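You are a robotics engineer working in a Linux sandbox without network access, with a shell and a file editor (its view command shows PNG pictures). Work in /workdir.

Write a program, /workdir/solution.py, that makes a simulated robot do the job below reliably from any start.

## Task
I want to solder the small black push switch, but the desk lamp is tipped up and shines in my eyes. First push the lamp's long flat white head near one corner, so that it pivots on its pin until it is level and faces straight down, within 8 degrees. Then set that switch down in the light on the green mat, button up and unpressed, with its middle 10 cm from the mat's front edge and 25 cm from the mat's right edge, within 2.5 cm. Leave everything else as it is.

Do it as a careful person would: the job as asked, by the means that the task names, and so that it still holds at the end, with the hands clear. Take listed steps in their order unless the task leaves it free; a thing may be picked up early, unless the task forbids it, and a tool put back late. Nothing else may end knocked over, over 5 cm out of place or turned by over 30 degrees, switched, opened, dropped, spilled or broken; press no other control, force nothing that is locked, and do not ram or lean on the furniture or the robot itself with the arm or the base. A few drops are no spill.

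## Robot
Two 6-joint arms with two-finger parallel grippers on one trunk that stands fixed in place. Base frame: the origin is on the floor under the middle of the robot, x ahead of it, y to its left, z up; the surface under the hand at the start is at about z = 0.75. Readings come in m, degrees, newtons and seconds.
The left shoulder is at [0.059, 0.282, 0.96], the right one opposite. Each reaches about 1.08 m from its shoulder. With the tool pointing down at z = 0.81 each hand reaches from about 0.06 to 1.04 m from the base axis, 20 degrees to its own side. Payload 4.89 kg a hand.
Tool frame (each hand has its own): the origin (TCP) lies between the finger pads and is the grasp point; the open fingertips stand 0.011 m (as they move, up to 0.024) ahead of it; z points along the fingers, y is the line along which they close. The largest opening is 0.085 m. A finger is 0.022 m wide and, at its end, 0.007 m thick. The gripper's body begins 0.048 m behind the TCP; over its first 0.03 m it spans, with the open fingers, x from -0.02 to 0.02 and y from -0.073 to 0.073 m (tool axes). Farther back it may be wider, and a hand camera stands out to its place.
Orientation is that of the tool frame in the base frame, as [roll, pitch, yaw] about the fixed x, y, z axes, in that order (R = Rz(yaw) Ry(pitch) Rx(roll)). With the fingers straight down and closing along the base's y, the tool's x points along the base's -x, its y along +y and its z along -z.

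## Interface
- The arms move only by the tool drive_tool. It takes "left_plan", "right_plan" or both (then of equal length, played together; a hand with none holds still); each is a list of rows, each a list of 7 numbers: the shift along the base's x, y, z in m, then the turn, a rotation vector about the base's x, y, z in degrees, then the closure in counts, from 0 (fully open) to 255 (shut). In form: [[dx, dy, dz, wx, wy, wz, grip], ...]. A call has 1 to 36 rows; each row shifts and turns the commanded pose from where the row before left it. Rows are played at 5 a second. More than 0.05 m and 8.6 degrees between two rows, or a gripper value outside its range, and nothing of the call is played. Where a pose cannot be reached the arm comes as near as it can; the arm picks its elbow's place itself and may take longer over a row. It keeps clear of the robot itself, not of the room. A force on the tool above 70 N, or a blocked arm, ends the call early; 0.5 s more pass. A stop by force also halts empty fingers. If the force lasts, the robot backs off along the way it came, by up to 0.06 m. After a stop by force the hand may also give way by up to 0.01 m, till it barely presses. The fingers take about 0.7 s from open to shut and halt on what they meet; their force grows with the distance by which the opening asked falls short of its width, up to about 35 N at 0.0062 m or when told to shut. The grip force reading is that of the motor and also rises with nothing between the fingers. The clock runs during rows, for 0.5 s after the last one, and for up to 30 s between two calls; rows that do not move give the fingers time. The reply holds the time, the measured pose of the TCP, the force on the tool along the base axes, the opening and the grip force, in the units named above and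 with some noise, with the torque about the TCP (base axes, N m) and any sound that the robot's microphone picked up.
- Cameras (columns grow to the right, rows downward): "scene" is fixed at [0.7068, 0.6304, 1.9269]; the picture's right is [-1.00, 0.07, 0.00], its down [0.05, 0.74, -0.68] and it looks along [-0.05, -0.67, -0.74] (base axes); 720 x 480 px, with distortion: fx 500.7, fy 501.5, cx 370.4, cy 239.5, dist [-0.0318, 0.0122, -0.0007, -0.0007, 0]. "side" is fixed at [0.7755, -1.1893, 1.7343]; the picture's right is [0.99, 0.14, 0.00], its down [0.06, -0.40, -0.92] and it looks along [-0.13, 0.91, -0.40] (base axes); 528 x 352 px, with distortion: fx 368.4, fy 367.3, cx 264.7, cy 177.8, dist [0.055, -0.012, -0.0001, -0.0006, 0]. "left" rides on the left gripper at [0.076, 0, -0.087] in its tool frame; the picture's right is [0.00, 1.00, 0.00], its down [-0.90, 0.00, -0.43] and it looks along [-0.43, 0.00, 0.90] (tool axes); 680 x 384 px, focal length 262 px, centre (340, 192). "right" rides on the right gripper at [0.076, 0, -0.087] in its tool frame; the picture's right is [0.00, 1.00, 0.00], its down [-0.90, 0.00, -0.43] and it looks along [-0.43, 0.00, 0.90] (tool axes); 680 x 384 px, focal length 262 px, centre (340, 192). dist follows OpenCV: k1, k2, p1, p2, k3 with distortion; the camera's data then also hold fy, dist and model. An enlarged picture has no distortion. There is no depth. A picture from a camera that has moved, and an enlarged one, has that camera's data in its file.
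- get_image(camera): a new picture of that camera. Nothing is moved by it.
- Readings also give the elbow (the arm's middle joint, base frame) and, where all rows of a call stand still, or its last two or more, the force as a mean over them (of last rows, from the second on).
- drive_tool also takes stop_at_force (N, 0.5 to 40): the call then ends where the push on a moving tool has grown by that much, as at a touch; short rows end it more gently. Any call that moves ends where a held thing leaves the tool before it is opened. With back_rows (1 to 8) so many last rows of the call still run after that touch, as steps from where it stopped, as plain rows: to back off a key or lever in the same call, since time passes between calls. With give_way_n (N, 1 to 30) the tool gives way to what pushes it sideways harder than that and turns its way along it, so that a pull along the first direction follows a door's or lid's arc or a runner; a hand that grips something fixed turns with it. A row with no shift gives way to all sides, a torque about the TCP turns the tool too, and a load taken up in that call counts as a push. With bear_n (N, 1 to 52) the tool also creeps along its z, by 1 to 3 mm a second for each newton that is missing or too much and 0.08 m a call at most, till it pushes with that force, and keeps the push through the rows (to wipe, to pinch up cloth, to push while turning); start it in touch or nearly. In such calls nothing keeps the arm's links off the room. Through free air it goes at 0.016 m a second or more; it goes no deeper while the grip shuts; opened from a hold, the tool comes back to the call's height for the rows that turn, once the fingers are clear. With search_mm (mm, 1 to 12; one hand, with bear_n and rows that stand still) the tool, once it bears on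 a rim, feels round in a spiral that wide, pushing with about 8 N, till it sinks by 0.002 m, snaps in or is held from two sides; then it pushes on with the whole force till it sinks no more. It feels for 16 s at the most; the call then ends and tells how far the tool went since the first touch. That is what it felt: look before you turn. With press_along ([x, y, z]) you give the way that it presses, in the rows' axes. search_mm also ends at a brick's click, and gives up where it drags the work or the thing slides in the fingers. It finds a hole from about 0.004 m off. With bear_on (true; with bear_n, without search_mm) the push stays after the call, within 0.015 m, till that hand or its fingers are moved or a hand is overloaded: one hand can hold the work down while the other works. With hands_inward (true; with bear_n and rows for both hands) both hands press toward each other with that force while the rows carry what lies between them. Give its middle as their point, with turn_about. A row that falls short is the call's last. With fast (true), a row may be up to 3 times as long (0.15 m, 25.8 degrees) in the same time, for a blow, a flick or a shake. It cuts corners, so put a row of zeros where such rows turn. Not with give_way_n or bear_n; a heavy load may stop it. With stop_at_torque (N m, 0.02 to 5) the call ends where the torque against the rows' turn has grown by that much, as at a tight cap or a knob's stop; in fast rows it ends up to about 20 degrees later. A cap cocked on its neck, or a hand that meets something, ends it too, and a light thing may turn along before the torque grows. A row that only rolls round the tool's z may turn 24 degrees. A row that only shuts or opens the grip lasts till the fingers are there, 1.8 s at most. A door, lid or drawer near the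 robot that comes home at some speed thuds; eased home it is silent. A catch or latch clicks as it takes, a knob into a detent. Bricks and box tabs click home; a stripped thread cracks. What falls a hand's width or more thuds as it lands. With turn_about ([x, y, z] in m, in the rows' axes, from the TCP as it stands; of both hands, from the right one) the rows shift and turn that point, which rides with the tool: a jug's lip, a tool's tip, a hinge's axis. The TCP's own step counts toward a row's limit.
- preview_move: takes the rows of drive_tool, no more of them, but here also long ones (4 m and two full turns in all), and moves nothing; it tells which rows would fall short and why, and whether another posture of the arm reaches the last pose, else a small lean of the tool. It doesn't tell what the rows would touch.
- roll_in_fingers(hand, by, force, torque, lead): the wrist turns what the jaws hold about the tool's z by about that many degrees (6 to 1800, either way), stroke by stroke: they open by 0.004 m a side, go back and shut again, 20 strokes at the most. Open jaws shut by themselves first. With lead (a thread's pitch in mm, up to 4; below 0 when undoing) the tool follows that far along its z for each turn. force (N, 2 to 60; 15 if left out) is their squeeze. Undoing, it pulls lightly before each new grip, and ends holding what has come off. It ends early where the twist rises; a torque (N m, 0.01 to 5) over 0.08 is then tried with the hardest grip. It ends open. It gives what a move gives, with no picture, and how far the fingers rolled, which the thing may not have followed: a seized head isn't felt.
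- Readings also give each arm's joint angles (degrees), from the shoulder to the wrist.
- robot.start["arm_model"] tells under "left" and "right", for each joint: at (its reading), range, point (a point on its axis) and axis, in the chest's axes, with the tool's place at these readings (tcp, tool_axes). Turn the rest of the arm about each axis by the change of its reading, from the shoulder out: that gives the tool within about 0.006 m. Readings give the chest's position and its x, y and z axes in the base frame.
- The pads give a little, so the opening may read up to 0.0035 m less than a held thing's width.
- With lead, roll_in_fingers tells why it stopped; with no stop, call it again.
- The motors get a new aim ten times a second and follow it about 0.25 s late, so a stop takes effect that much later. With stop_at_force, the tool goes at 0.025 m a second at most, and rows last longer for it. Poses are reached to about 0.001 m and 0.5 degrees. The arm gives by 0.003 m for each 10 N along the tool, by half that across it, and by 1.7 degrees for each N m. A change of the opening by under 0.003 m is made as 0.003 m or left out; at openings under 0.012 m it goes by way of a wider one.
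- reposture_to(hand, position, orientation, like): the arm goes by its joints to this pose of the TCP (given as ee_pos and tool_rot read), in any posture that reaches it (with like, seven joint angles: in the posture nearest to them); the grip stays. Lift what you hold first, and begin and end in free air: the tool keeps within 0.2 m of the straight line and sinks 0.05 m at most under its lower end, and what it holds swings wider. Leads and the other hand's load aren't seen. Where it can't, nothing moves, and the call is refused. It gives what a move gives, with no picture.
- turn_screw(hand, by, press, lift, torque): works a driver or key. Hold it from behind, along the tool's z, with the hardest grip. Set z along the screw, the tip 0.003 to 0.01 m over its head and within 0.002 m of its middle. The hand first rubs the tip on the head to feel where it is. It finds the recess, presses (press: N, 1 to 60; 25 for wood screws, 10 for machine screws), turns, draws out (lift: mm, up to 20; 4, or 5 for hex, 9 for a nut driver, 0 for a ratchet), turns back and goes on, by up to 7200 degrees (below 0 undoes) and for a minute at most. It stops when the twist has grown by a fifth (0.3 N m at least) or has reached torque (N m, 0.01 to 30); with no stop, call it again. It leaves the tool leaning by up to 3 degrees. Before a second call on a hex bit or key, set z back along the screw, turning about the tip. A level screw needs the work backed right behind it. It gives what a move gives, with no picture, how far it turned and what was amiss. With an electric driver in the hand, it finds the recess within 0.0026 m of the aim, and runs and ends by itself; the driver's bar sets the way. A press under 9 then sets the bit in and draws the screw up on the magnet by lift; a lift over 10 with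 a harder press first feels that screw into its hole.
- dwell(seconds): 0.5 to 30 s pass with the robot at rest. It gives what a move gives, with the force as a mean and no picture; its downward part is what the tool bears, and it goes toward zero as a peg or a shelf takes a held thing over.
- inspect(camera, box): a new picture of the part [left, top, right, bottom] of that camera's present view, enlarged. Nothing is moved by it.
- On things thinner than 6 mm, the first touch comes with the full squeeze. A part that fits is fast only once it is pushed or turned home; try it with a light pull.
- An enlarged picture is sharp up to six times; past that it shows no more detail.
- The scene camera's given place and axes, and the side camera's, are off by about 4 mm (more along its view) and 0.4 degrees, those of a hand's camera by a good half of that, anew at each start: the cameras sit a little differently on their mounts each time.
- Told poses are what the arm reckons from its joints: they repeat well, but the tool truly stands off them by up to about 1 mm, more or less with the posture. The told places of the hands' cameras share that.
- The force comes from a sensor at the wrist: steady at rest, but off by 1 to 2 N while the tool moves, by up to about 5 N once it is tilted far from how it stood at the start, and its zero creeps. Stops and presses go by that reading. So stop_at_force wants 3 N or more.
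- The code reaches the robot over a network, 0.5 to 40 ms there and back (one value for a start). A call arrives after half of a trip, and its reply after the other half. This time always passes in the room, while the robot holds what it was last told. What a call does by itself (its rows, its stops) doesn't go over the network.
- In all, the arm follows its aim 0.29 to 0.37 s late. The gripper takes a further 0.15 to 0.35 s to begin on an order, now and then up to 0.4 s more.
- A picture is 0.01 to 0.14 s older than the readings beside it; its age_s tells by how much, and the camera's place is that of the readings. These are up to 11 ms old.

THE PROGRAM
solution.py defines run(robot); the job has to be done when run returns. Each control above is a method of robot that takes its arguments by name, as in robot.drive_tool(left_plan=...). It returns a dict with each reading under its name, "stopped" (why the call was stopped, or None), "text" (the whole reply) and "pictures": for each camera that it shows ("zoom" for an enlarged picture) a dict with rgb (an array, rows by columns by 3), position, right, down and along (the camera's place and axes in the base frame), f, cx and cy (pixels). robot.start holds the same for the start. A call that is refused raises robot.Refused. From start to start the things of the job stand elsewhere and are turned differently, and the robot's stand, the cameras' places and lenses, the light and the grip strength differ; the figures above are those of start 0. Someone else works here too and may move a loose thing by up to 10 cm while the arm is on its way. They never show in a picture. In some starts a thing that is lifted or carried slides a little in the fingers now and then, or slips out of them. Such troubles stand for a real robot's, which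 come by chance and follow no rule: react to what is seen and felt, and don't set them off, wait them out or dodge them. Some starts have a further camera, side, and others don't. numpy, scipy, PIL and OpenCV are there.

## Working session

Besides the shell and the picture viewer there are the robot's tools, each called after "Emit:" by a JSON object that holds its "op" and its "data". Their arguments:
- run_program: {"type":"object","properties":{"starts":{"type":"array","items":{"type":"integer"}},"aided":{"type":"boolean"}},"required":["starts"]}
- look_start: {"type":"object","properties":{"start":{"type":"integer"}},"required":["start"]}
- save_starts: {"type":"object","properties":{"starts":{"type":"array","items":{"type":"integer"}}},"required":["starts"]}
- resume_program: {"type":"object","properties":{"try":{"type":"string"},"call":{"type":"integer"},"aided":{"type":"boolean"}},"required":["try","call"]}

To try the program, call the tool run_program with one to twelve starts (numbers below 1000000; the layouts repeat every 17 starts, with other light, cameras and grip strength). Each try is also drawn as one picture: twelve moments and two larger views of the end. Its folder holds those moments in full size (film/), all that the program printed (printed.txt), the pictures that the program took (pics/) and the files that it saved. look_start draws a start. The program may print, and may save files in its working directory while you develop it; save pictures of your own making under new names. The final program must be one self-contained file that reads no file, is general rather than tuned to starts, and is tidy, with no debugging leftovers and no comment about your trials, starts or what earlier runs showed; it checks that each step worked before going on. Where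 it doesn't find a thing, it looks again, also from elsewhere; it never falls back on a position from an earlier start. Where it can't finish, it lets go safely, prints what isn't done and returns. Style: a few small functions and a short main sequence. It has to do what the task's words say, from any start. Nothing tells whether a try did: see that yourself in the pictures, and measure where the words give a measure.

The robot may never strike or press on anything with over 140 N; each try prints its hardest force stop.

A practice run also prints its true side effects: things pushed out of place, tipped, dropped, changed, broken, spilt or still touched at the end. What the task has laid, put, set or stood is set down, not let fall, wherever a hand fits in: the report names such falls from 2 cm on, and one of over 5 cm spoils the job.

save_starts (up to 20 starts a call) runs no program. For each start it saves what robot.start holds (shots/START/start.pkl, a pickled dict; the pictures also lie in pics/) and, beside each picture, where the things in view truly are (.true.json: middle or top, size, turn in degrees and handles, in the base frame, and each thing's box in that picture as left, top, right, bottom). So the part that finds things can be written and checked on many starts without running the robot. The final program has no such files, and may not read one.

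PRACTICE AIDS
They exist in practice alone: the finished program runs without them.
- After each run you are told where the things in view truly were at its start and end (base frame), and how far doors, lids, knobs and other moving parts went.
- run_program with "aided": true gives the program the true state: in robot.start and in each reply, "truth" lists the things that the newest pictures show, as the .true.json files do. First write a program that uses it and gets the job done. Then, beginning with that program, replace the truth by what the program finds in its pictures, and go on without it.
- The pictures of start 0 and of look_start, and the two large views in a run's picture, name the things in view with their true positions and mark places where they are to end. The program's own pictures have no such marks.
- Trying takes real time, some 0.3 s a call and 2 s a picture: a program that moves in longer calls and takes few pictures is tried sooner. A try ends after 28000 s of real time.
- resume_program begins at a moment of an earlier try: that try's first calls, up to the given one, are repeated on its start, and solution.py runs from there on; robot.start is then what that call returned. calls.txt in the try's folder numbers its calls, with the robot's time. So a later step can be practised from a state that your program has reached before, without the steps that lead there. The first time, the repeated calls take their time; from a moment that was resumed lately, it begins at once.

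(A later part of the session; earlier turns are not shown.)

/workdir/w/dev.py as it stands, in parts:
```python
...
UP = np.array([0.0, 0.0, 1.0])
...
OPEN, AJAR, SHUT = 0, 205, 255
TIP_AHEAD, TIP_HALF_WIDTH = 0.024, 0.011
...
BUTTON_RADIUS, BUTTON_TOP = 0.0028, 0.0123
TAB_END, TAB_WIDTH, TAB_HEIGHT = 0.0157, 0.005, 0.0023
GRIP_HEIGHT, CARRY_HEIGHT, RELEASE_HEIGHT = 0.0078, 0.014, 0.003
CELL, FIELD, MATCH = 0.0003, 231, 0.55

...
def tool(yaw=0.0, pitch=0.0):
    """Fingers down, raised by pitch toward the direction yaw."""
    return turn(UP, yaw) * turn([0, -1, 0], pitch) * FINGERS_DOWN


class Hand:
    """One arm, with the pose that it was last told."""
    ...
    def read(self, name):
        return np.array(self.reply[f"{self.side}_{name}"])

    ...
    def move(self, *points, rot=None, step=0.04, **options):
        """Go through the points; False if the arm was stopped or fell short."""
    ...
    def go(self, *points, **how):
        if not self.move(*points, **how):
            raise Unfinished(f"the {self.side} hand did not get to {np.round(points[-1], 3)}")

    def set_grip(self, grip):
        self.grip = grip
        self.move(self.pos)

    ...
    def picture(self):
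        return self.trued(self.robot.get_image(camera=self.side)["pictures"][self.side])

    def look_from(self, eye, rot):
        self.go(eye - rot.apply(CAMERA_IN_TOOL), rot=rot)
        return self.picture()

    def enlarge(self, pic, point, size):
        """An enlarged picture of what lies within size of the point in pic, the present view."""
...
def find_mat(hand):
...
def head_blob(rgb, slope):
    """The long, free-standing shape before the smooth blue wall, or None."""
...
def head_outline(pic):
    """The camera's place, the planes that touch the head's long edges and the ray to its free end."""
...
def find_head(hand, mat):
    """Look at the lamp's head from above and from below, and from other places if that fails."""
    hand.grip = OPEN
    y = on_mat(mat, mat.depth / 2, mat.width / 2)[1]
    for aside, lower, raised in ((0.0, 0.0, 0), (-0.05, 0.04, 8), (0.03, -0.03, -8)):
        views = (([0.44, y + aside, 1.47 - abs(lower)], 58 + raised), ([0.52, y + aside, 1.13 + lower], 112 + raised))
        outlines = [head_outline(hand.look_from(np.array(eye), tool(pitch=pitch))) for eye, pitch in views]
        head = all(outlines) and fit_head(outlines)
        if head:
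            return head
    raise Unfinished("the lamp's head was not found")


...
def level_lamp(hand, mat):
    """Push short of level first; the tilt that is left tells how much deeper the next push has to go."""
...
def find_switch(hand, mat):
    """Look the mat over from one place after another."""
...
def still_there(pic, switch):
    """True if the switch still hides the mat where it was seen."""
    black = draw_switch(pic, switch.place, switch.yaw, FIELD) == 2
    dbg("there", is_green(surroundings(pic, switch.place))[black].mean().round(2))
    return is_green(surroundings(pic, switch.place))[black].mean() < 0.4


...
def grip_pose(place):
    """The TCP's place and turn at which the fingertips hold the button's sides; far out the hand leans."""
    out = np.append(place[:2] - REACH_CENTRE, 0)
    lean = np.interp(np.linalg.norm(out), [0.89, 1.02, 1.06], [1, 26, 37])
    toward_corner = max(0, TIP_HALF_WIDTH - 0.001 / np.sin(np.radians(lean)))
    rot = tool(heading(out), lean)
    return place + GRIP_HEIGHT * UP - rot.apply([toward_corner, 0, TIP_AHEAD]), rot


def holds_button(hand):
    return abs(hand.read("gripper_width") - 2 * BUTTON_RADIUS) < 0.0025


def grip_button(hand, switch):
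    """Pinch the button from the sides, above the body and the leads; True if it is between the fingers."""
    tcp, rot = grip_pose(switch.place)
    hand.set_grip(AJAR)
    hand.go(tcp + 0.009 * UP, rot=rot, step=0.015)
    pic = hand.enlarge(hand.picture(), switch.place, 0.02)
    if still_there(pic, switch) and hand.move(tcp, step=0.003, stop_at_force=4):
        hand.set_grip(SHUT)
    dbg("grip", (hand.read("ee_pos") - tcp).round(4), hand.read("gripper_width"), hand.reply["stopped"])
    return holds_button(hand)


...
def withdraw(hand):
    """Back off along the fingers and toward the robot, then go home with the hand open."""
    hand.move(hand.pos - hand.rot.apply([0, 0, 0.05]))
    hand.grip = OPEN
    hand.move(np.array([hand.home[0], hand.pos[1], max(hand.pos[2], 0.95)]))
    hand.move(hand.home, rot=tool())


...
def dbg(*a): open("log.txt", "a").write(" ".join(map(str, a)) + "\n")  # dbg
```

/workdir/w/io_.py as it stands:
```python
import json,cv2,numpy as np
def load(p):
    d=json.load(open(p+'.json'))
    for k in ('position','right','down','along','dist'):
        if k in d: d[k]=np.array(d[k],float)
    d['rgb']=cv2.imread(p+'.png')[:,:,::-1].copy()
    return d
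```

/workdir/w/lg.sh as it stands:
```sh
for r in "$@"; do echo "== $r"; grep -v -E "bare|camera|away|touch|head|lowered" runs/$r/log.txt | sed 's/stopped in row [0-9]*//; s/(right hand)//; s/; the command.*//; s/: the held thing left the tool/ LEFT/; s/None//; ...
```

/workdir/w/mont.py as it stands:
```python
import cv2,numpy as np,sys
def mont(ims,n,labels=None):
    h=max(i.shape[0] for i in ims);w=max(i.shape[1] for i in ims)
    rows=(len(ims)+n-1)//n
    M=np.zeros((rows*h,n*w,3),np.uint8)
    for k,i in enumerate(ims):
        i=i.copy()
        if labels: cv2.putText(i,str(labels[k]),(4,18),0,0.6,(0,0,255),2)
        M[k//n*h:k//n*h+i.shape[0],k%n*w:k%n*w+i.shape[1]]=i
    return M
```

```bash
cd /workdir && head -16 runs/021_start24/log.txt | cut -c1-90; python - <<'E'
import cv2,glob,sys
sys.path.insert(0,'w')
from mont import mont
f=sorted(glob.glob('runs/021_start24/pics/*zoom.png'))[2:8]
cv2.imwrite('w/m.png',mont([cv2.resize(cv2.imread(x)[:,100:580],(330,264)) for x in f],3,[x[-12:-9] for x in f]))
E
```

```text
bare True
camera [0.0019 0.0005 0.0011]
touch 0.7527 stopped in row 17 (right hand): the force on the tool changed by as much as w
switch [ 0.8803 -0.0097  0.7527] -15 0.81
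switch [ 0.8815 -0.01    0.7527] -15 0.75
there 0.17
grip [-0.0002 -0.0005 -0.0003] 0.0116 None
switch [0.9706 0.364  0.7527] 63 0.23
switch [ 0.8808 -0.0116  0.7527] -12 0.81
switch [ 0.8817 -0.0119  0.7527] -12 0.79
there 0.15
grip [-0.0004 -0.0002 -0.0002] 0.0056 None
away [-39.5 -28.5]
carried [ 0.983 -0.007  0.8  ] 0.0056 None
lowered [ 0.983 -0.007  0.789] 0.0056 None
bare True
```

View /workdir/w/m.png

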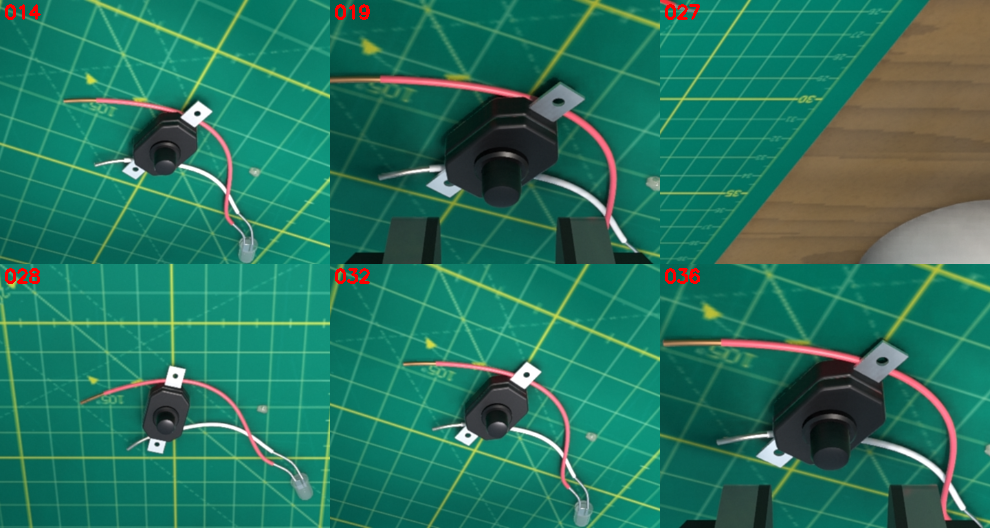

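```bash
cd /workdir && python - <<'E'
s=open('w/dev.py').read()
s=s.replace('[black].mean() < 0.4','[black].mean() < 0.5')
s=s.replace('''    lean = np.interp(np.linalg.norm(out), [0.89, 1.02, 1.06], [1, 26, 37])
    toward_corner = max(0, TIP_HALF_WIDTH - 0.001 / np.sin(np.radians(lean)))
''','''    lean = np.interp(np.linalg.norm(out), [0.90, 1.02, 1.06], [0, 26, 37])
    toward_corner = np.interp(lean, [2, 7, 25], [0, 0.006, 0.0085])
''')
old=s[s.index('    pic = hand.enlarge(hand.picture(), switch.place, 0.02)'):s.index('    dbg("grip"')]
s=s.replace(old,'''    if not still_there(hand.enlarge(hand.picture(), switch.place, 0.02), switch):
        return False
    hand.move(tcp, step=0.003, stop_at_force=4)
    hand.set_grip(SHUT)
    for _ in range(3):
        if hand.read("gripper_width") > 0.008:  # caught the body, which a lead may prop up
            dbg("wide", hand.read("gripper_width"))
            hand.set_grip(AJAR)
            hand.go(hand.pos + 0.001 * UP)
            hand.set_grip(SHUT)
''')
s=s.replace('''    return abs(hand.read("gripper_width") - 2 * BUTTON_RADIUS) < 0.0025''','''    return 0.003 < hand.read("gripper_width") <= 0.008''')
open('w/dev.py','w').write(s)
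E
cp w/dev.py solution.py; cat > w/sum.sh <<'E'
p=$1
echo "there: $(grep -h there runs/$p*/log.txt | cut -c7- | sort -n | tr '\n' ' ')"
echo "switch: $(grep -h switch runs/$p*/log.txt | awk '{print $NF}' | sort -n | uniq -c | awk '{printf "%s(%s) ",$2,$1}')"
echo "touch: $(grep -h touch runs/$p*/log.txt | cut -c7-12 | sort | sed -n '1p;$p' | tr '\n' ' ')"
echo "headres: $(grep -h head runs/$p*/log.txt | awk '{print $3}' | sort -n | tail -4 | tr '\n' ' ')"
grep -E "wide|bare False" runs/$p*/log.txt
grep -h "^grip" runs/$p*/log.txt | sed 's/.*\] //' | cut -c1-30 | sort | uniq -c | tr '\n' ';'; echo
echo "slips: $(grep -h carried runs/$p*/log.txt | grep -c '\] 0.0 ')"
E
```

```text
(no output)
```

Emit:
{"op": "run_program", "data": {"starts": [211,228,214,231,210,227,207,212,206,205,204,213]}}

```text
start 211: the program ran to its end; ended at 74 s after 51 calls; force stops 0; side effects: none; picture: runs/022_start211/film.png
truly, at the start (base frame, m): lamp head middle [0.911, 0.155, 1.337], turned to -38.0 degrees (shut -40.0, open 40.0); push switch middle [0.88, -0.011, 0.757], turned 163.0 degrees; craft mat top [0.791, 0.05, 0.753], turned -90.0 degrees
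truly, at the end (base frame, m): lamp head middle [0.91, 0.155, 1.337], turned to -0.8 degrees (shut -40.0, open 40.0); push switch middle [0.741, -0.006, 0.756], turned 168.0 degrees; craft mat top [0.791, 0.05, 0.753], turned -90.0 degrees
truly, parts that move: lamp head turns from -40 (shut) to 40 (open) degrees: -38 at the start, -38 to -0.8 on the way, -0.8 at the end; glue gun trigger slides from 0 (shut) to 10 (open) mm: -0 at the start, -0 to -0 on the way, -0 at the end; push switch button slides from 0 (shut) to 2 (open) mm: -0 at the start, -0 to -0 on the way, -0 at the end
lamp head level within 0.5 degrees
switch set down 2 mm from its spot

start 228: the program ran to its end; ended at 92 s after 67 calls; force stops 0; side effects: none; picture: runs/022_start228/film.png
truly, at the start (base frame, m): lamp head middle [0.911, 0.155, 1.337], turned to -38.0 degrees (shut -40.0, open 40.0); push switch middle [0.88, -0.011, 0.757], turned 163.0 degrees; craft mat top [0.791, 0.05, 0.753], turned -90.0 degrees
truly, at the end (base frame, m): lamp head middle [0.91, 0.155, 1.337], turned to -0.5 degrees (shut -40.0, open 40.0); push switch middle [0.74, 0.002, 0.756], turned 173.0 degrees; craft mat top [0.791, 0.05, 0.753], turned -90.0 degrees
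truly, parts that move: lamp head turns from -40 (shut) to 40 (open) degrees: -38 at the start, -38 to -0.5 on the way, -0.5 at the end; glue gun trigger slides from 0 (shut) to 10 (open) mm: -0 at the start, -0 to -0 on the way, -0 at the end; push switch button slides from 0 (shut) to 2 (open) mm: -0 at the start, -0 to -0 on the way, -0 at the end
lamp head level within 2.0 degrees
  again
switch set down 2 mm from its spot

start 214: the program ran to its end; ended at 71 s after 51 calls; force stops 0; side effects: none; picture: runs/022_start214/film.png
truly, at the start (base frame, m): lamp head middle [0.811, 0.105, 1.337], turned to -38.0 degrees (shut -40.0, open 40.0); push switch middle [0.798, -0.069, 0.756], turned 171.0 degrees; craft mat top [0.691, 0.0, 0.753], turned -90.0 degrees
truly, at the end (base frame, m): lamp head middle [0.81, 0.105, 1.337], turned to 0.7 degrees (shut -40.0, open 40.0); push switch middle [0.638, -0.05, 0.756], turned 169.0 degrees; craft mat top [0.691, 0.0, 0.753], turned -90.0 degrees
truly, parts that move: lamp head turns from -40 (shut) to 40 (open) degrees: -38 at the start, -38 to 0.7 on the way, 0.7 at the end; glue gun trigger slides from 0 (shut) to 10 (open) mm: -0 at the start, -0 to -0 on the way, -0 at the end; push switch button slides from 0 (shut) to 2 (open) mm: -0 at the start, -0 to -0 on the way, -0 at the end
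lamp head level within 1.8 degrees
switch set down 1 mm from its spot

start 231: the program ran to its end; ended at 87 s after 67 calls; force stops 0; side effects: none; picture: runs/022_start231/film.png
truly, at the start (base frame, m): lamp head middle [0.811, 0.105, 1.337], turned to -38.0 degrees (shut -40.0, open 40.0); push switch middle [0.798, -0.069, 0.756], turned 171.0 degrees; craft mat top [0.691, 0.0, 0.753], turned -90.0 degrees
truly, at the end (base frame, m): lamp head middle [0.81, 0.105, 1.337], turned to -0.7 degrees (shut -40.0, open 40.0); push switch middle [0.64, -0.05, 0.756], turned 172.0 degrees; craft mat top [0.691, 0.0, 0.753], turned -90.0 degrees
truly, parts that move: lamp head turns from -40 (shut) to 40 (open) degrees: -38 at the start, -38 to -0.7 on the way, -0.7 at the end; glue gun trigger slides from 0 (shut) to 10 (open) mm: -0 at the start, -0 to -0 on the way, -0 at the end; push switch button slides from 0 (shut) to 2 (open) mm: -0 at the start, -0 to -0 on the way, -0 at the end
lamp head level within 0.4 degrees
  again
switch set down 1 mm from its spot

start 210: the program ran to its end; ended at 72 s after 51 calls; force stops 0; side effects: none; picture: runs/022_start210/film.png
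truly, at the start (base frame, m): lamp head middle [0.811, 0.155, 1.337], turned to -38.0 degrees (shut -40.0, open 40.0); push switch middle [0.775, -0.002, 0.757], turned -98.0 degrees; craft mat top [0.691, 0.05, 0.753], turned -90.0 degrees
truly, at the end (base frame, m): lamp head middle [0.81, 0.155, 1.337], turned to -2.7 degrees (shut -40.0, open 40.0); push switch middle [0.641, -0.002, 0.756], turned -99.0 degrees; craft mat top [0.691, 0.05, 0.753], turned -90.0 degrees
truly, parts that move: lamp head turns from -40 (shut) to 40 (open) degrees: -38 at the start, -38 to -2.7 on the way, -2.7 at the end; glue gun trigger slides from 0 (shut) to 10 (open) mm: -0 at the start, -0 to -0 on the way, -0 at the end; push switch button slides from 0 (shut) to 2 (open) mm: -0 at the start, -0 to -0 on the way, -0 at the end
lamp head level within 1.7 degrees
switch set down 2 mm from its spot

start 227: the program ran to its end; ended at 87 s after 60 calls; force stops 0; side effects: none; picture: runs/022_start227/film.png
truly, at the start (base frame, m): lamp head middle [0.811, 0.155, 1.337], turned to -38.0 degrees (shut -40.0, open 40.0); push switch middle [0.775, -0.002, 0.757], turned -98.0 degrees; craft mat top [0.691, 0.05, 0.753], turned -90.0 degrees
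truly, at the end (base frame, m): lamp head middle [0.81, 0.155, 1.337], turned to 0.1 degrees (shut -40.0, open 40.0); push switch middle [0.642, 0.0, 0.756], turned -99.0 degrees; craft mat top [0.691, 0.05, 0.753], turned -90.0 degrees
truly, parts that move: lamp head turns from -40 (shut) to 40 (open) degrees: -38 at the start, -38 to 0.1 on the way, 0.1 at the end; glue gun trigger slides from 0 (shut) to 10 (open) mm: -0 at the start, -0 to -0 on the way, -0 at the end; push switch button slides from 0 (shut) to 2 (open) mm: -0 at the start, -0 to -0 on the way, -0 at the end
lamp head level within 0.2 degrees
switch set down 1 mm from its spot

start 207: the program ran to its end; ended at 91 s after 60 calls; force stops 0; side effects: none; picture: runs/022_start207/film.png
truly, at the start (base frame, m): lamp head middle [0.911, 0.055, 1.337], turned to -38.0 degrees (shut -40.0, open 40.0); push switch middle [0.901, -0.113, 0.756], turned -109.0 degrees; craft mat top [0.791, -0.05, 0.753], turned -90.0 degrees
truly, at the end (base frame, m): lamp head middle [0.91, 0.055, 1.337], turned to -2.7 degrees (shut -40.0, open 40.0); push switch middle [0.742, -0.098, 0.756], turned -112.0 degrees; craft mat top [0.791, -0.05, 0.753], turned -90.0 degrees
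truly, parts that move: lamp head turns from -40 (shut) to 40 (open) degrees: -38 at the start, -38 to -2.7 on the way, -2.7 at the end; glue gun trigger slides from 0 (shut) to 10 (open) mm: -0 at the start, -0 to -0 on the way, -0 at the end; push switch button slides from 0 (shut) to 2 (open) mm: -0 at the start, -0 to -0 on the way, -0 at the end
lamp head level within 1.0 degrees
switch set down 3 mm from its spot

start 212: the program ran to its end; ended at 104 s after 75 calls; force stops 0; side effects: none; picture: runs/022_start212/film.png
truly, at the start (base frame, m): lamp head middle [0.811, 0.155, 1.337], turned to -38.0 degrees (shut -40.0, open 40.0); push switch middle [0.782, -0.02, 0.756], turned 105.0 degrees; craft mat top [0.691, 0.05, 0.753], turned -90.0 degrees
truly, at the end (base frame, m): lamp head middle [0.81, 0.155, 1.337], turned to 0.1 degrees (shut -40.0, open 40.0); push switch middle [0.642, -0.001, 0.756], turned 123.0 degrees; craft mat top [0.691, 0.05, 0.753], turned -90.0 degrees
truly, parts that move: lamp head turns from -40 (shut) to 40 (open) degrees: -38 at the start, -38 to 1.6 on the way, 0.1 at the end; glue gun trigger slides from 0 (shut) to 10 (open) mm: -0 at the start, -0 to -0 on the way, -0 at the end; push switch button slides from 0 (shut) to 2 (open) mm: -0 at the start, -0 to -0 on the way, -0 at the end
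lamp head level within 1.1 degrees
  again
switch set down 2 mm from its spot

start 206: the program ran to its end; ended at 122 s after 93 calls; force stops 0; side effects: none; picture: runs/022_start206/film.png
truly, at the start (base frame, m): lamp head middle [0.811, 0.055, 1.337], turned to -38.0 degrees (shut -40.0, open 40.0); push switch middle [0.782, -0.118, 0.756], turned 170.0 degrees; craft mat top [0.691, -0.05, 0.753], turned -90.0 degrees
truly, at the end (base frame, m): lamp head middle [0.81, 0.055, 1.337], turned to -0.7 degrees (shut -40.0, open 40.0); push switch middle [0.641, -0.098, 0.756], turned 171.0 degrees; craft mat top [0.691, -0.05, 0.753], turned -90.0 degrees
truly, parts that move: lamp head turns from -40 (shut) to 40 (open) degrees: -38 at the start, -38 to -0.7 on the way, -0.7 at the end; glue gun trigger slides from 0 (shut) to 10 (open) mm: -0 at the start, -0 to -0 on the way, -0 at the end; push switch button slides from 0 (shut) to 2 (open) mm: -0 at the start, -0 to -0 on the way, -0 at the end
lamp head level within 1.0 degrees
  again
switch set down 2 mm from its spot

start 205: the program ran to its end; ended at 71 s after 51 calls; force stops 0; side effects: none; picture: runs/022_start205/film.png
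truly, at the start (base frame, m): lamp head middle [0.811, 0.055, 1.337], turned to -38.0 degrees (shut -40.0, open 40.0); push switch middle [0.782, -0.119, 0.756], turned 146.0 degrees; craft mat top [0.691, -0.05, 0.753], turned -90.0 degrees
truly, at the end (base frame, m): lamp head middle [0.81, 0.055, 1.337], turned to -1.1 degrees (shut -40.0, open 40.0); push switch middle [0.641, -0.101, 0.756], turned 145.0 degrees; craft mat top [0.691, -0.05, 0.753], turned -90.0 degrees
truly, parts that move: lamp head turns from -40 (shut) to 40 (open) degrees: -38 at the start, -38 to -1.1 on the way, -1.1 at the end; glue gun trigger slides from 0 (shut) to 10 (open) mm: -0 at the start, -0 to -0 on the way, -0 at the end; push switch button slides from 0 (shut) to 2 (open) mm: -0 at the start, -0 to -0 on the way, -0 at the end
lamp head level within 0.1 degrees
switch set down 2 mm from its spot

start 204: the program ran to its end; ended at 71 s after 51 calls; force stops 0; side effects: none; picture: runs/022_start204/film.png
truly, at the start (base frame, m): lamp head middle [0.811, 0.105, 1.337], turned to -38.0 degrees (shut -40.0, open 40.0); push switch middle [0.78, -0.064, 0.756], turned -97.0 degrees; craft mat top [0.691, 0.0, 0.753], turned -90.0 degrees
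truly, at the end (base frame, m): lamp head middle [0.81, 0.105, 1.337], turned to -3.2 degrees (shut -40.0, open 40.0); push switch middle [0.642, -0.048, 0.756], turned -94.0 degrees; craft mat top [0.691, 0.0, 0.753], turned -90.0 degrees
truly, parts that move: lamp head turns from -40 (shut) to 40 (open) degrees: -38 at the start, -38 to -3.2 on the way, -3.2 at the end; glue gun trigger slides from 0 (shut) to 10 (open) mm: -0 at the start, -0 to -0 on the way, -0 at the end; push switch button slides from 0 (shut) to 2 (open) mm: -0 at the start, -0 to -0 on the way, -0 at the end
lamp head level within 2.1 degrees
switch set down 2 mm from its spot

start 213: the program ran to its end; ended at 75 s after 51 calls; force stops 0; side effects: none; picture: runs/022_start213/film.png
truly, at the start (base frame, m): lamp head middle [0.861, 0.055, 1.337], turned to -38.0 degrees (shut -40.0, open 40.0); push switch middle [0.832, -0.122, 0.756], turned 147.0 degrees; craft mat top [0.741, -0.05, 0.753], turned -90.0 degrees
truly, at the end (base frame, m): lamp head middle [0.86, 0.055, 1.337], turned to -3.2 degrees (shut -40.0, open 40.0); push switch middle [0.692, -0.098, 0.756], turned 146.0 degrees; craft mat top [0.741, -0.05, 0.753], turned -90.0 degrees
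truly, parts that move: lamp head turns from -40 (shut) to 40 (open) degrees: -38 at the start, -38 to -3.2 on the way, -3.2 at the end; glue gun trigger slides from 0 (shut) to 10 (open) mm: -0 at the start, -0 to -0 on the way, -0 at the end; push switch button slides from 0 (shut) to 2 (open) mm: -0 at the start, -0 to -0 on the way, -0 at the end
lamp head level within 2.0 degrees
switch set down 0 mm from its spot
```

```bash
cd /workdir && bash w/sum.sh 022
```

```text
there: 0.07 0.07 0.1 0.12 0.13 0.13 0.13 0.14 0.15 0.15 0.16 0.17 0.18 0.18 0.2 0.2 
switch: 0.04(1) 0.05(1) 0.12(1) 0.7(1) 0.72(1) 0.74(1) 0.75(1) 0.76(1) 0.77(1) 0.78(1) 0.79(2) 0.8(2) 0.81(5) 0.82(8) 0.83(4) 0.84(6) 0.85(3) 0.86(3) 0.87(2) 0.89(1) 0.9(1) 
touch: 0.7523 0.7534 
headres: 1.16 1.37 1.4 2.65 
      3 0.0055 None;      7 0.0056 None;      4 0.0057 None;      2 0.006 None;
slips: 3
```

```bash
cd /workdir && for r in runs/022* runs/013*; do echo "${r:5}: $(grep -h head $r/log.txt | cut -c6- | tr '\n' '|')"; done; bash w/lg.sh 022_start206 022_start228 022_start231 022_start212
```

```text
022_start204: 37.0 0.79|7.4 0.41|2.1 0.55|
022_start205: 37.8 0.22|9.4 0.45|-0.1 0.23|
022_start206: 37.1 0.37|17.9 2.65|18.6 0.41|4.0 0.13|4.0 1.4|-1.0 0.03|
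022_start207: 36.0 0.74|9.1 0.12|6.4 1.37|1.0 0.18|
022_start210: 37.6 0.21|7.6 0.29|1.7 0.22|
022_start211: 36.8 0.46|9.1 0.37|-0.5 0.15|
022_start212: 37.5 0.45|6.6 0.07|-2.6 0.22|1.1 1.04|
022_start213: 37.3 0.3|7.5 0.02|2.0 0.19|
022_start214: 37.7 0.48|6.6 0.02|1.8 0.99|
022_start227: 36.6 0.68|9.8 0.29|5.9 1.01|-0.2 0.51|
022_start228: 36.4 0.5|5.2 0.1|2.0 1.16|
022_start231: 37.6 0.31|5.2 0.12|-0.4 0.09|
013_start100: 37.7 0.22|10.8 0.95|-1.2 0.07|
013_start101: 37.2 0.77|8.0 0.69|-0.2 0.31|
013_start102: 38.3 0.15|7.9 0.35|0.5 0.55|
013_start103: 37.6 0.43|10.4 0.17|0.1 0.16|
013_start104: 36.9 0.73|7.0 0.46|2.3 0.71|
013_start105: 36.9 0.43|8.3 0.2|1.6 1.31|
013_start106: 37.7 0.28|11.2 0.97|0.9 0.06|
013_start107: 37.6 0.61|9.0 0.3|-0.0 0.32|
013_start108: 37.3 0.15|11.4 0.23|3.0 0.1|-3.0 0.18|1.1 0.97|
013_start109: 37.3 0.35|7.8 0.87|-1.5 0.1|
013_start110: 36.7 0.34|11.7 0.09|0.8 0.35|
013_start111: 36.8 0.76|3.8 0.1|-0.0 1.13|
== 022_start206
switch [ 0.7814 -0.118 ] -9 0.81|there 0.13|grip 0.0056 |carried [ 0.64 -0.099 0.799] 0.0052 
 [ 0.6407 -0.0991 ] -12 0.75|there 0.2|grip 0.0056 |carried [ 0.64 -0.099 0.799] 0.0056 |
== 022_start228
switch [ 0.8794 -0.0118 ] -15 0.81|there 0.14|grip 0.0057 |carried [ 0.774 -0.006 0.798] 0.0 LEFT
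 [ 0.8154 -0.0127 ] -6 0.8|there 0.18|grip 0.0057 |carried [0.739 0.001 0.798] 0.0057 |
== 022_start231
switch [ 0.7983 -0.0686 ] -9 0.84|there 0.16|grip 0.0057 |carried [ 0.655 -0.052 0.798] 0.0 LEFT
 [ 0.6943 -0.0595 ] -15 0.84|there 0.15|grip 0.0057 |carried [ 0.64 -0.049 0.798] 0.0057 |
== 022_start212
switch [ 0.7827 -0.0222 ] -75 0.85|there 0.13|grip 0.0055 |carried [ 0.767 -0.035 0.799] 0.0 
 [ 0.7803 -0.0358 ] -63 0.81|there 0.2|grip 0.0055 |carried [ 0.643 -0.003 0.799] 0.0055 |
```

```bash
cd /workdir && grep lowered runs/022_start206/log.txt | cut -c1-120; python - <<'E'
s=open('w/dev.py').read()
s=s.replace('GRIP_HEIGHT, CARRY_HEIGHT, RELEASE_HEIGHT = 0.0078, 0.014, 0.003\n','GRIP_HEIGHT, CARRY_HEIGHT = 0.0078, 0.014\nRELEASE_HEIGHT = BUTTON_TOP - GRIP_HEIGHT  # no lower, so that a switch that has slid down is not pressed\n')
open('w/dev.py','w').write(s)
E
cat > w/fall_tail.py <<'E'

def run(robot):
    global fit_head, match_switch
    hand = Hand(robot, "right")
    good = find_mat(hand)
    for side in ("left", "right"):
        robot.start["pictures"][side]["rgb"] = robot.start["pictures"][side]["rgb"] * 0
    try:
        mat = find_mat(hand)
        print("mat", good.corner.round(3), mat.corner.round(3), round(mat.depth, 3), round(mat.width, 3))
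    except Unfinished as e:
        print(e)
    mat = good
    real = fit_head
    def fake(o):
        h = real(o)
        print("head", h and (h.end.round(3), round(h.tilt, 1)))
    for k in range(2):
        fit_head = fake
        try:
            find_head(hand, mat)
        except Unfinished as e:
            pass
        fit_head = real
        if k == 0:
            level_lamp(hand, mat)
    real2 = match_switch
    def fake2(p, n):
        s = real2(p, n)
        if s:
            print("switch", s.place.round(3), round(s.score, 2))
    match_switch = fake2
    try:
        find_switch(hand, mat)
    except Unfinished as e:
        print(e)
    withdraw(hand)
E
cat w/dev.py w/fall_tail.py > solution.py
```

```text
lowered [ 0.641 -0.099  0.797] 0.0 stopped in row 2 (right hand): the held thing left the tool; the commanded pose is no
lowered [ 0.64  -0.099  0.788] 0.0056 None
```

Emit:
{"op": "run_program", "data": {"starts": [1,7,8], "aided": true}}

```text
start 1: the program ran to its end; ended at 98 s after 84 calls; force stops 0; side effects: none; picture: runs/023_start1/film.png
truly, at the start (base frame, m): lamp head middle [0.811, 0.055, 1.337], turned to -38.0 degrees (shut -40.0, open 40.0); push switch middle [0.782, -0.119, 0.756], turned 146.0 degrees; craft mat top [0.691, -0.05, 0.753], turned -90.0 degrees
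truly, at the end (base frame, m): lamp head middle [0.81, 0.055, 1.337], turned to -0.4 degrees (shut -40.0, open 40.0); push switch middle [0.782, -0.119, 0.756], turned 146.0 degrees; craft mat top [0.691, -0.05, 0.753], turned -90.0 degrees
truly, parts that move: lamp head turns from -40 (shut) to 40 (open) degrees: -38 at the start, -38 to -0.4 on the way, -0.4 at the end; glue gun trigger slides from 0 (shut) to 10 (open) mm: -0 at the start, -0 to -0 on the way, -0 at the end; push switch button slides from 0 (shut) to 2 (open) mm: -0 at the start, -0 to -0 on the way, -0 at the end
mat [ 0.54  -0.351  0.753] [ 0.541 -0.344  0.753] 0.446 0.598
head (array([ 0.81 , -0.092,  1.336]), np.float64(37.8))
head (array([ 0.812, -0.09 ,  1.336]), np.float64(37.7))
head (array([ 0.81 , -0.094,  1.337]), np.float64(37.6))
lamp head level within 0.7 degrees
head (array([ 0.808, -0.092,  1.336]), np.float64(-0.8))
head (array([ 0.809, -0.089,  1.336]), np.float64(-0.2))
head (array([ 0.809, -0.095,  1.337]), np.float64(-0.3))
switch [ 0.781 -0.116  0.753] 0.8
switch [ 0.782 -0.116  0.753] 0.77
switch [ 0.78  -0.116  0.753] 0.81
switch [ 0.78  -0.116  0.753] 0.84
the switch was not found

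start 7: the program ran to its end; ended at 103 s after 84 calls; force stops 0; side effects: none; picture: runs/023_start7/film.png
truly, at the start (base frame, m): lamp head middle [0.911, 0.155, 1.337], turned to -38.0 degrees (shut -40.0, open 40.0); push switch middle [0.88, -0.011, 0.757], turned 163.0 degrees; craft mat top [0.791, 0.05, 0.753], turned -90.0 degrees
truly, at the end (base frame, m): lamp head middle [0.91, 0.155, 1.337], turned to 0.4 degrees (shut -40.0, open 40.0); push switch middle [0.88, -0.011, 0.757], turned 163.0 degrees; craft mat top [0.791, 0.05, 0.753], turned -90.0 degrees
truly, parts that move: lamp head turns from -40 (shut) to 40 (open) degrees: -38 at the start, -38 to 0.4 on the way, 0.4 at the end; glue gun trigger slides from 0 (shut) to 10 (open) mm: -0 at the start, -0 to -0 on the way, -0 at the end; push switch button slides from 0 (shut) to 2 (open) mm: -0 at the start, -0 to -0 on the way, -0 at the end
mat [ 0.638 -0.248  0.753] [ 0.638 -0.249  0.753] 0.44 0.59
head (array([0.911, 0.005, 1.332]), np.float64(38.2))
head (array([0.91 , 0.004, 1.333]), np.float64(37.9))
lamp head level within 1.2 degrees
head (array([0.911, 0.004, 1.334]), np.float64(1.1))
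head None
head (array([0.908, 0.004, 1.333]), np.float64(-1.5))
switch [ 0.876 -0.011  0.753] 0.82
switch [ 0.876 -0.011  0.753] 0.81
switch [ 0.875 -0.011  0.753] 0.81
switch [ 0.875 -0.011  0.753] 0.83
the switch was not found

start 8: the program ran to its end; ended at 85 s after 75 calls; force stops 0; side effects: none; picture: runs/023_start8/film.png
truly, at the start (base frame, m): lamp head middle [0.811, 0.155, 1.337], turned to -38.0 degrees (shut -40.0, open 40.0); push switch middle [0.782, -0.02, 0.756], turned 105.0 degrees; craft mat top [0.691, 0.05, 0.753], turned -90.0 degrees
truly, at the end (base frame, m): lamp head middle [0.81, 0.155, 1.337], turned to -3.5 degrees (shut -40.0, open 40.0); push switch middle [0.782, -0.02, 0.756], turned 105.0 degrees; craft mat top [0.691, 0.05, 0.753], turned -90.0 degrees
truly, parts that move: lamp head turns from -40 (shut) to 40 (open) degrees: -38 at the start, -38 to -3.5 on the way, -3.5 at the end; glue gun trigger slides from 0 (shut) to 10 (open) mm: -0 at the start, -0 to -0 on the way, -0 at the end; push switch button slides from 0 (shut) to 2 (open) mm: -0 at the start, -0 to -0 on the way, -0 at the end
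mat [ 0.539 -0.249  0.753] [ 0.541 -0.248  0.753] 0.447 0.597
head (array([0.812, 0.007, 1.336]), np.float64(37.3))
head (array([0.81 , 0.007, 1.335]), np.float64(36.6))
head (array([0.811, 0.004, 1.336]), np.float64(37.0))
lamp head level within 2.4 degrees
head (array([0.811, 0.005, 1.336]), np.float64(2.6))
head (array([0.81 , 0.008, 1.336]), np.float64(3.0))
head (array([0.808, 0.003, 1.335]), np.float64(2.4))
switch [ 0.78  -0.019  0.753] 0.77
switch [ 0.778 -0.018  0.753] 0.74
switch [ 0.781 -0.021  0.753] 0.78
switch [ 0.781 -0.018  0.753] 0.78
the switch was not found
```

```bash
cd /workdir && grep head runs/023_start7/log.txt | tr '\n' '|'; cat > w/t10.py <<'E'
import sys,glob,re; sys.path[:0]=['w']
from io_ import load
from mont import mont
import dev
from dev import *
dev.dbg=lambda *a:None
ims=[];lab=[]
fs=[f for f in sorted(glob.glob('runs/023_start7/pics/*_right.png')) if f[-13:-10]!='000']
fs=[f for f in fs if load(f[:-4])['along'][0]>0.6]
for k,f in enumerate(fs):
    pic=load(f[:-4]); o=head_outline(pic)
    print(f[-13:-10],pic['position'].round(2),o is not None)
    if k<6 or k>=len(fs)-6:
        im=pic['rgb'][:,:,::-1].copy()
        rgb = cv2.GaussianBlur(pic["rgb"].astype(np.float32), (0, 0), 0.8)
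        rise, run = (np.linalg.norm(g, axis=2) / np.median(rgb) for g in np.gradient(rgb, axis=(0, 1)))
        b=head_blob(rgb,np.hypot(rise,run))
        if b is not None: cv2.drawContours(im,cv2.findContours(np.uint8(b),0,1)[0],-1,(0,0,255),1)
        ims.append(cv2.resize(im,(400,226),interpolation=cv2.INTER_AREA));lab.append(f[-13:-10])
cv2.imwrite('w/m.png',mont(ims,4,lab))
E
python w/t10.py | tr '\n' ';'
```

```text
head 38.2 0.28|head 37.9 0.22|head 38.0 0.04|head 5.1 0.52|head 3.4 0.81|head 1.2 0.73|head 1.1 0.43|head 9.8 26.16|head -1.5 0.78|002 [ 0.42 -0.3   1.35] False;004 [0.44 0.05 1.47] True;007 [0.52 0.05 1.13] True;009 [ 0.44 -0.    1.43] True;014 [0.44 0.08 1.44] True;016 [0.52 0.08 1.1 ] True;018 [0.44 0.05 1.47] True;021 [0.52 0.05 1.13] True;030 [0.44 0.05 1.47] True;032 [0.52 0.05 1.13] True;041 [0.44 0.05 1.47] True;044 [0.52 0.05 1.13] True;052 [0.44 0.05 1.47] True;055 [0.52 0.05 1.13] True;057 [0.44 0.05 1.47] True;059 [0.52 0.05 1.13] True;062 [ 0.44 -0.    1.43] True;067 [0.44 0.08 1.44] True;069 [0.52 0.08 1.1 ] True;072 [0.69 0.   1.03] False;085 [ 0.74 -0.1   1.03] False;091 [0.74 0.11 1.03] False;
```

View /workdir/w/m.png

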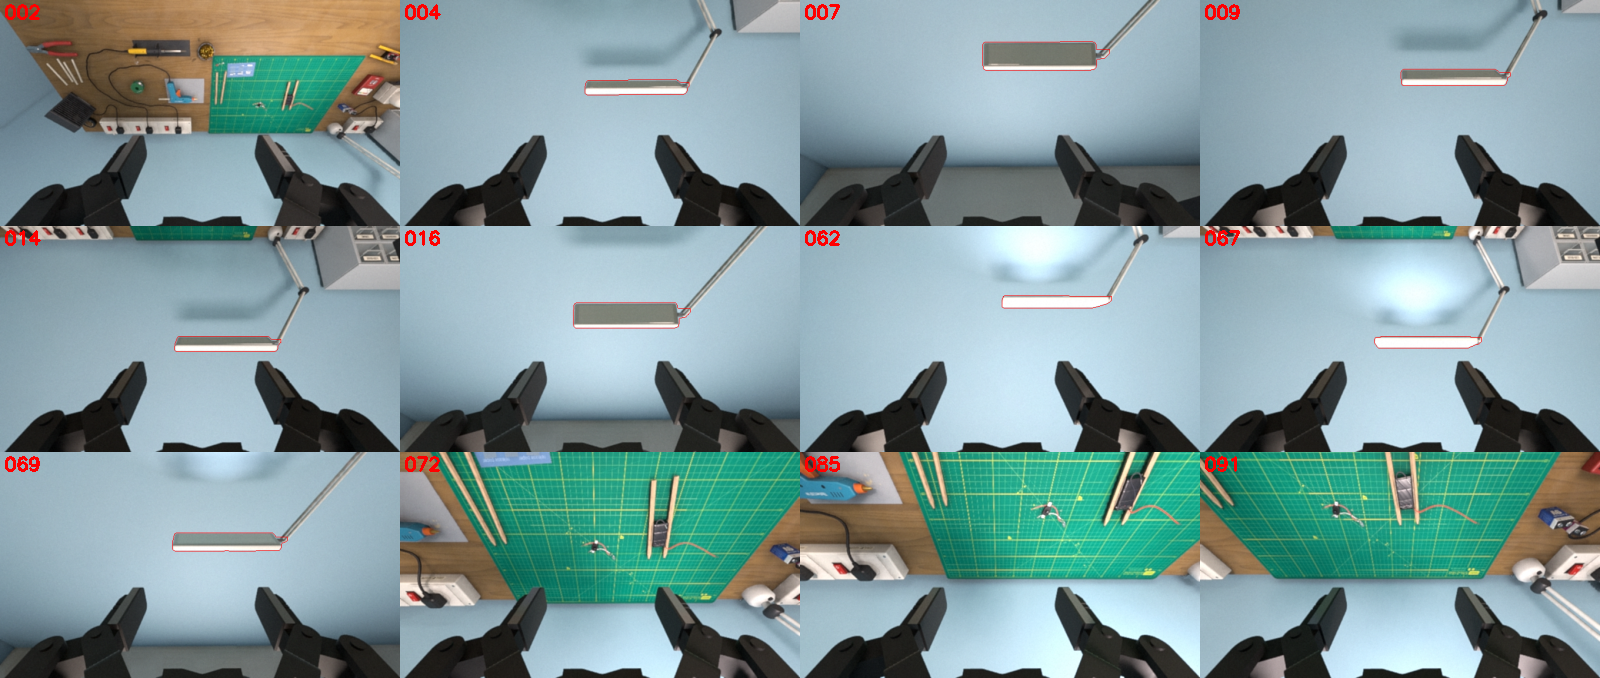

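```bash
cd /workdir && python - <<'E'
import cv2,glob
f=[glob.glob(f'runs/023_start7/pics/{n}_right.png') for n in ('011','012','064','065')]
f=[x[0] for x in f if x]; print(f)
cv2.imwrite('w/m.png',cv2.hconcat([cv2.resize(cv2.imread(x),(400,226),interpolation=cv2.INTER_AREA) for x in f]))
s=open('w/dev.py').read()
old=s[s.index('    for aside, lower, raised in'):s.index('        head = all(outlines)')]
s=s.replace(old,'''    for aside, high, low in ((0.0, 1.47, 1.13), (-0.05, 1.44, 1.16), (0.03, 1.45, 1.10), (-0.02, 1.48, 1.15)):
        outlines = [head_outline(hand.look_from(np.array([0.44, y + aside, high]), tool(pitch=58))),
                    head_outline(hand.look_from(np.array([0.52, y + aside, low]), tool(pitch=110)))]
''')
open('w/dev.py','w').write(s)
t=open('w/fall_tail.py').read()
t=t[:t.index('    good = find_mat')]+'    mat = find_mat(hand)\n'+t[t.index('    real = fit_head'):t.index('    real2 =')]+'    withdraw(hand)\n'
t=t.replace('print("head", h and (h.end.round(3), round(h.tilt, 1)))','print(h and float(round(h.tilt, 1)), end=" ")')
open('w/fall2_tail.py','w').write(t)
E
cat w/dev.py w/fall2_tail.py > solution.py
```

```text
['runs/023_start7/pics/011_right.png', 'runs/023_start7/pics/064_right.png']
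```

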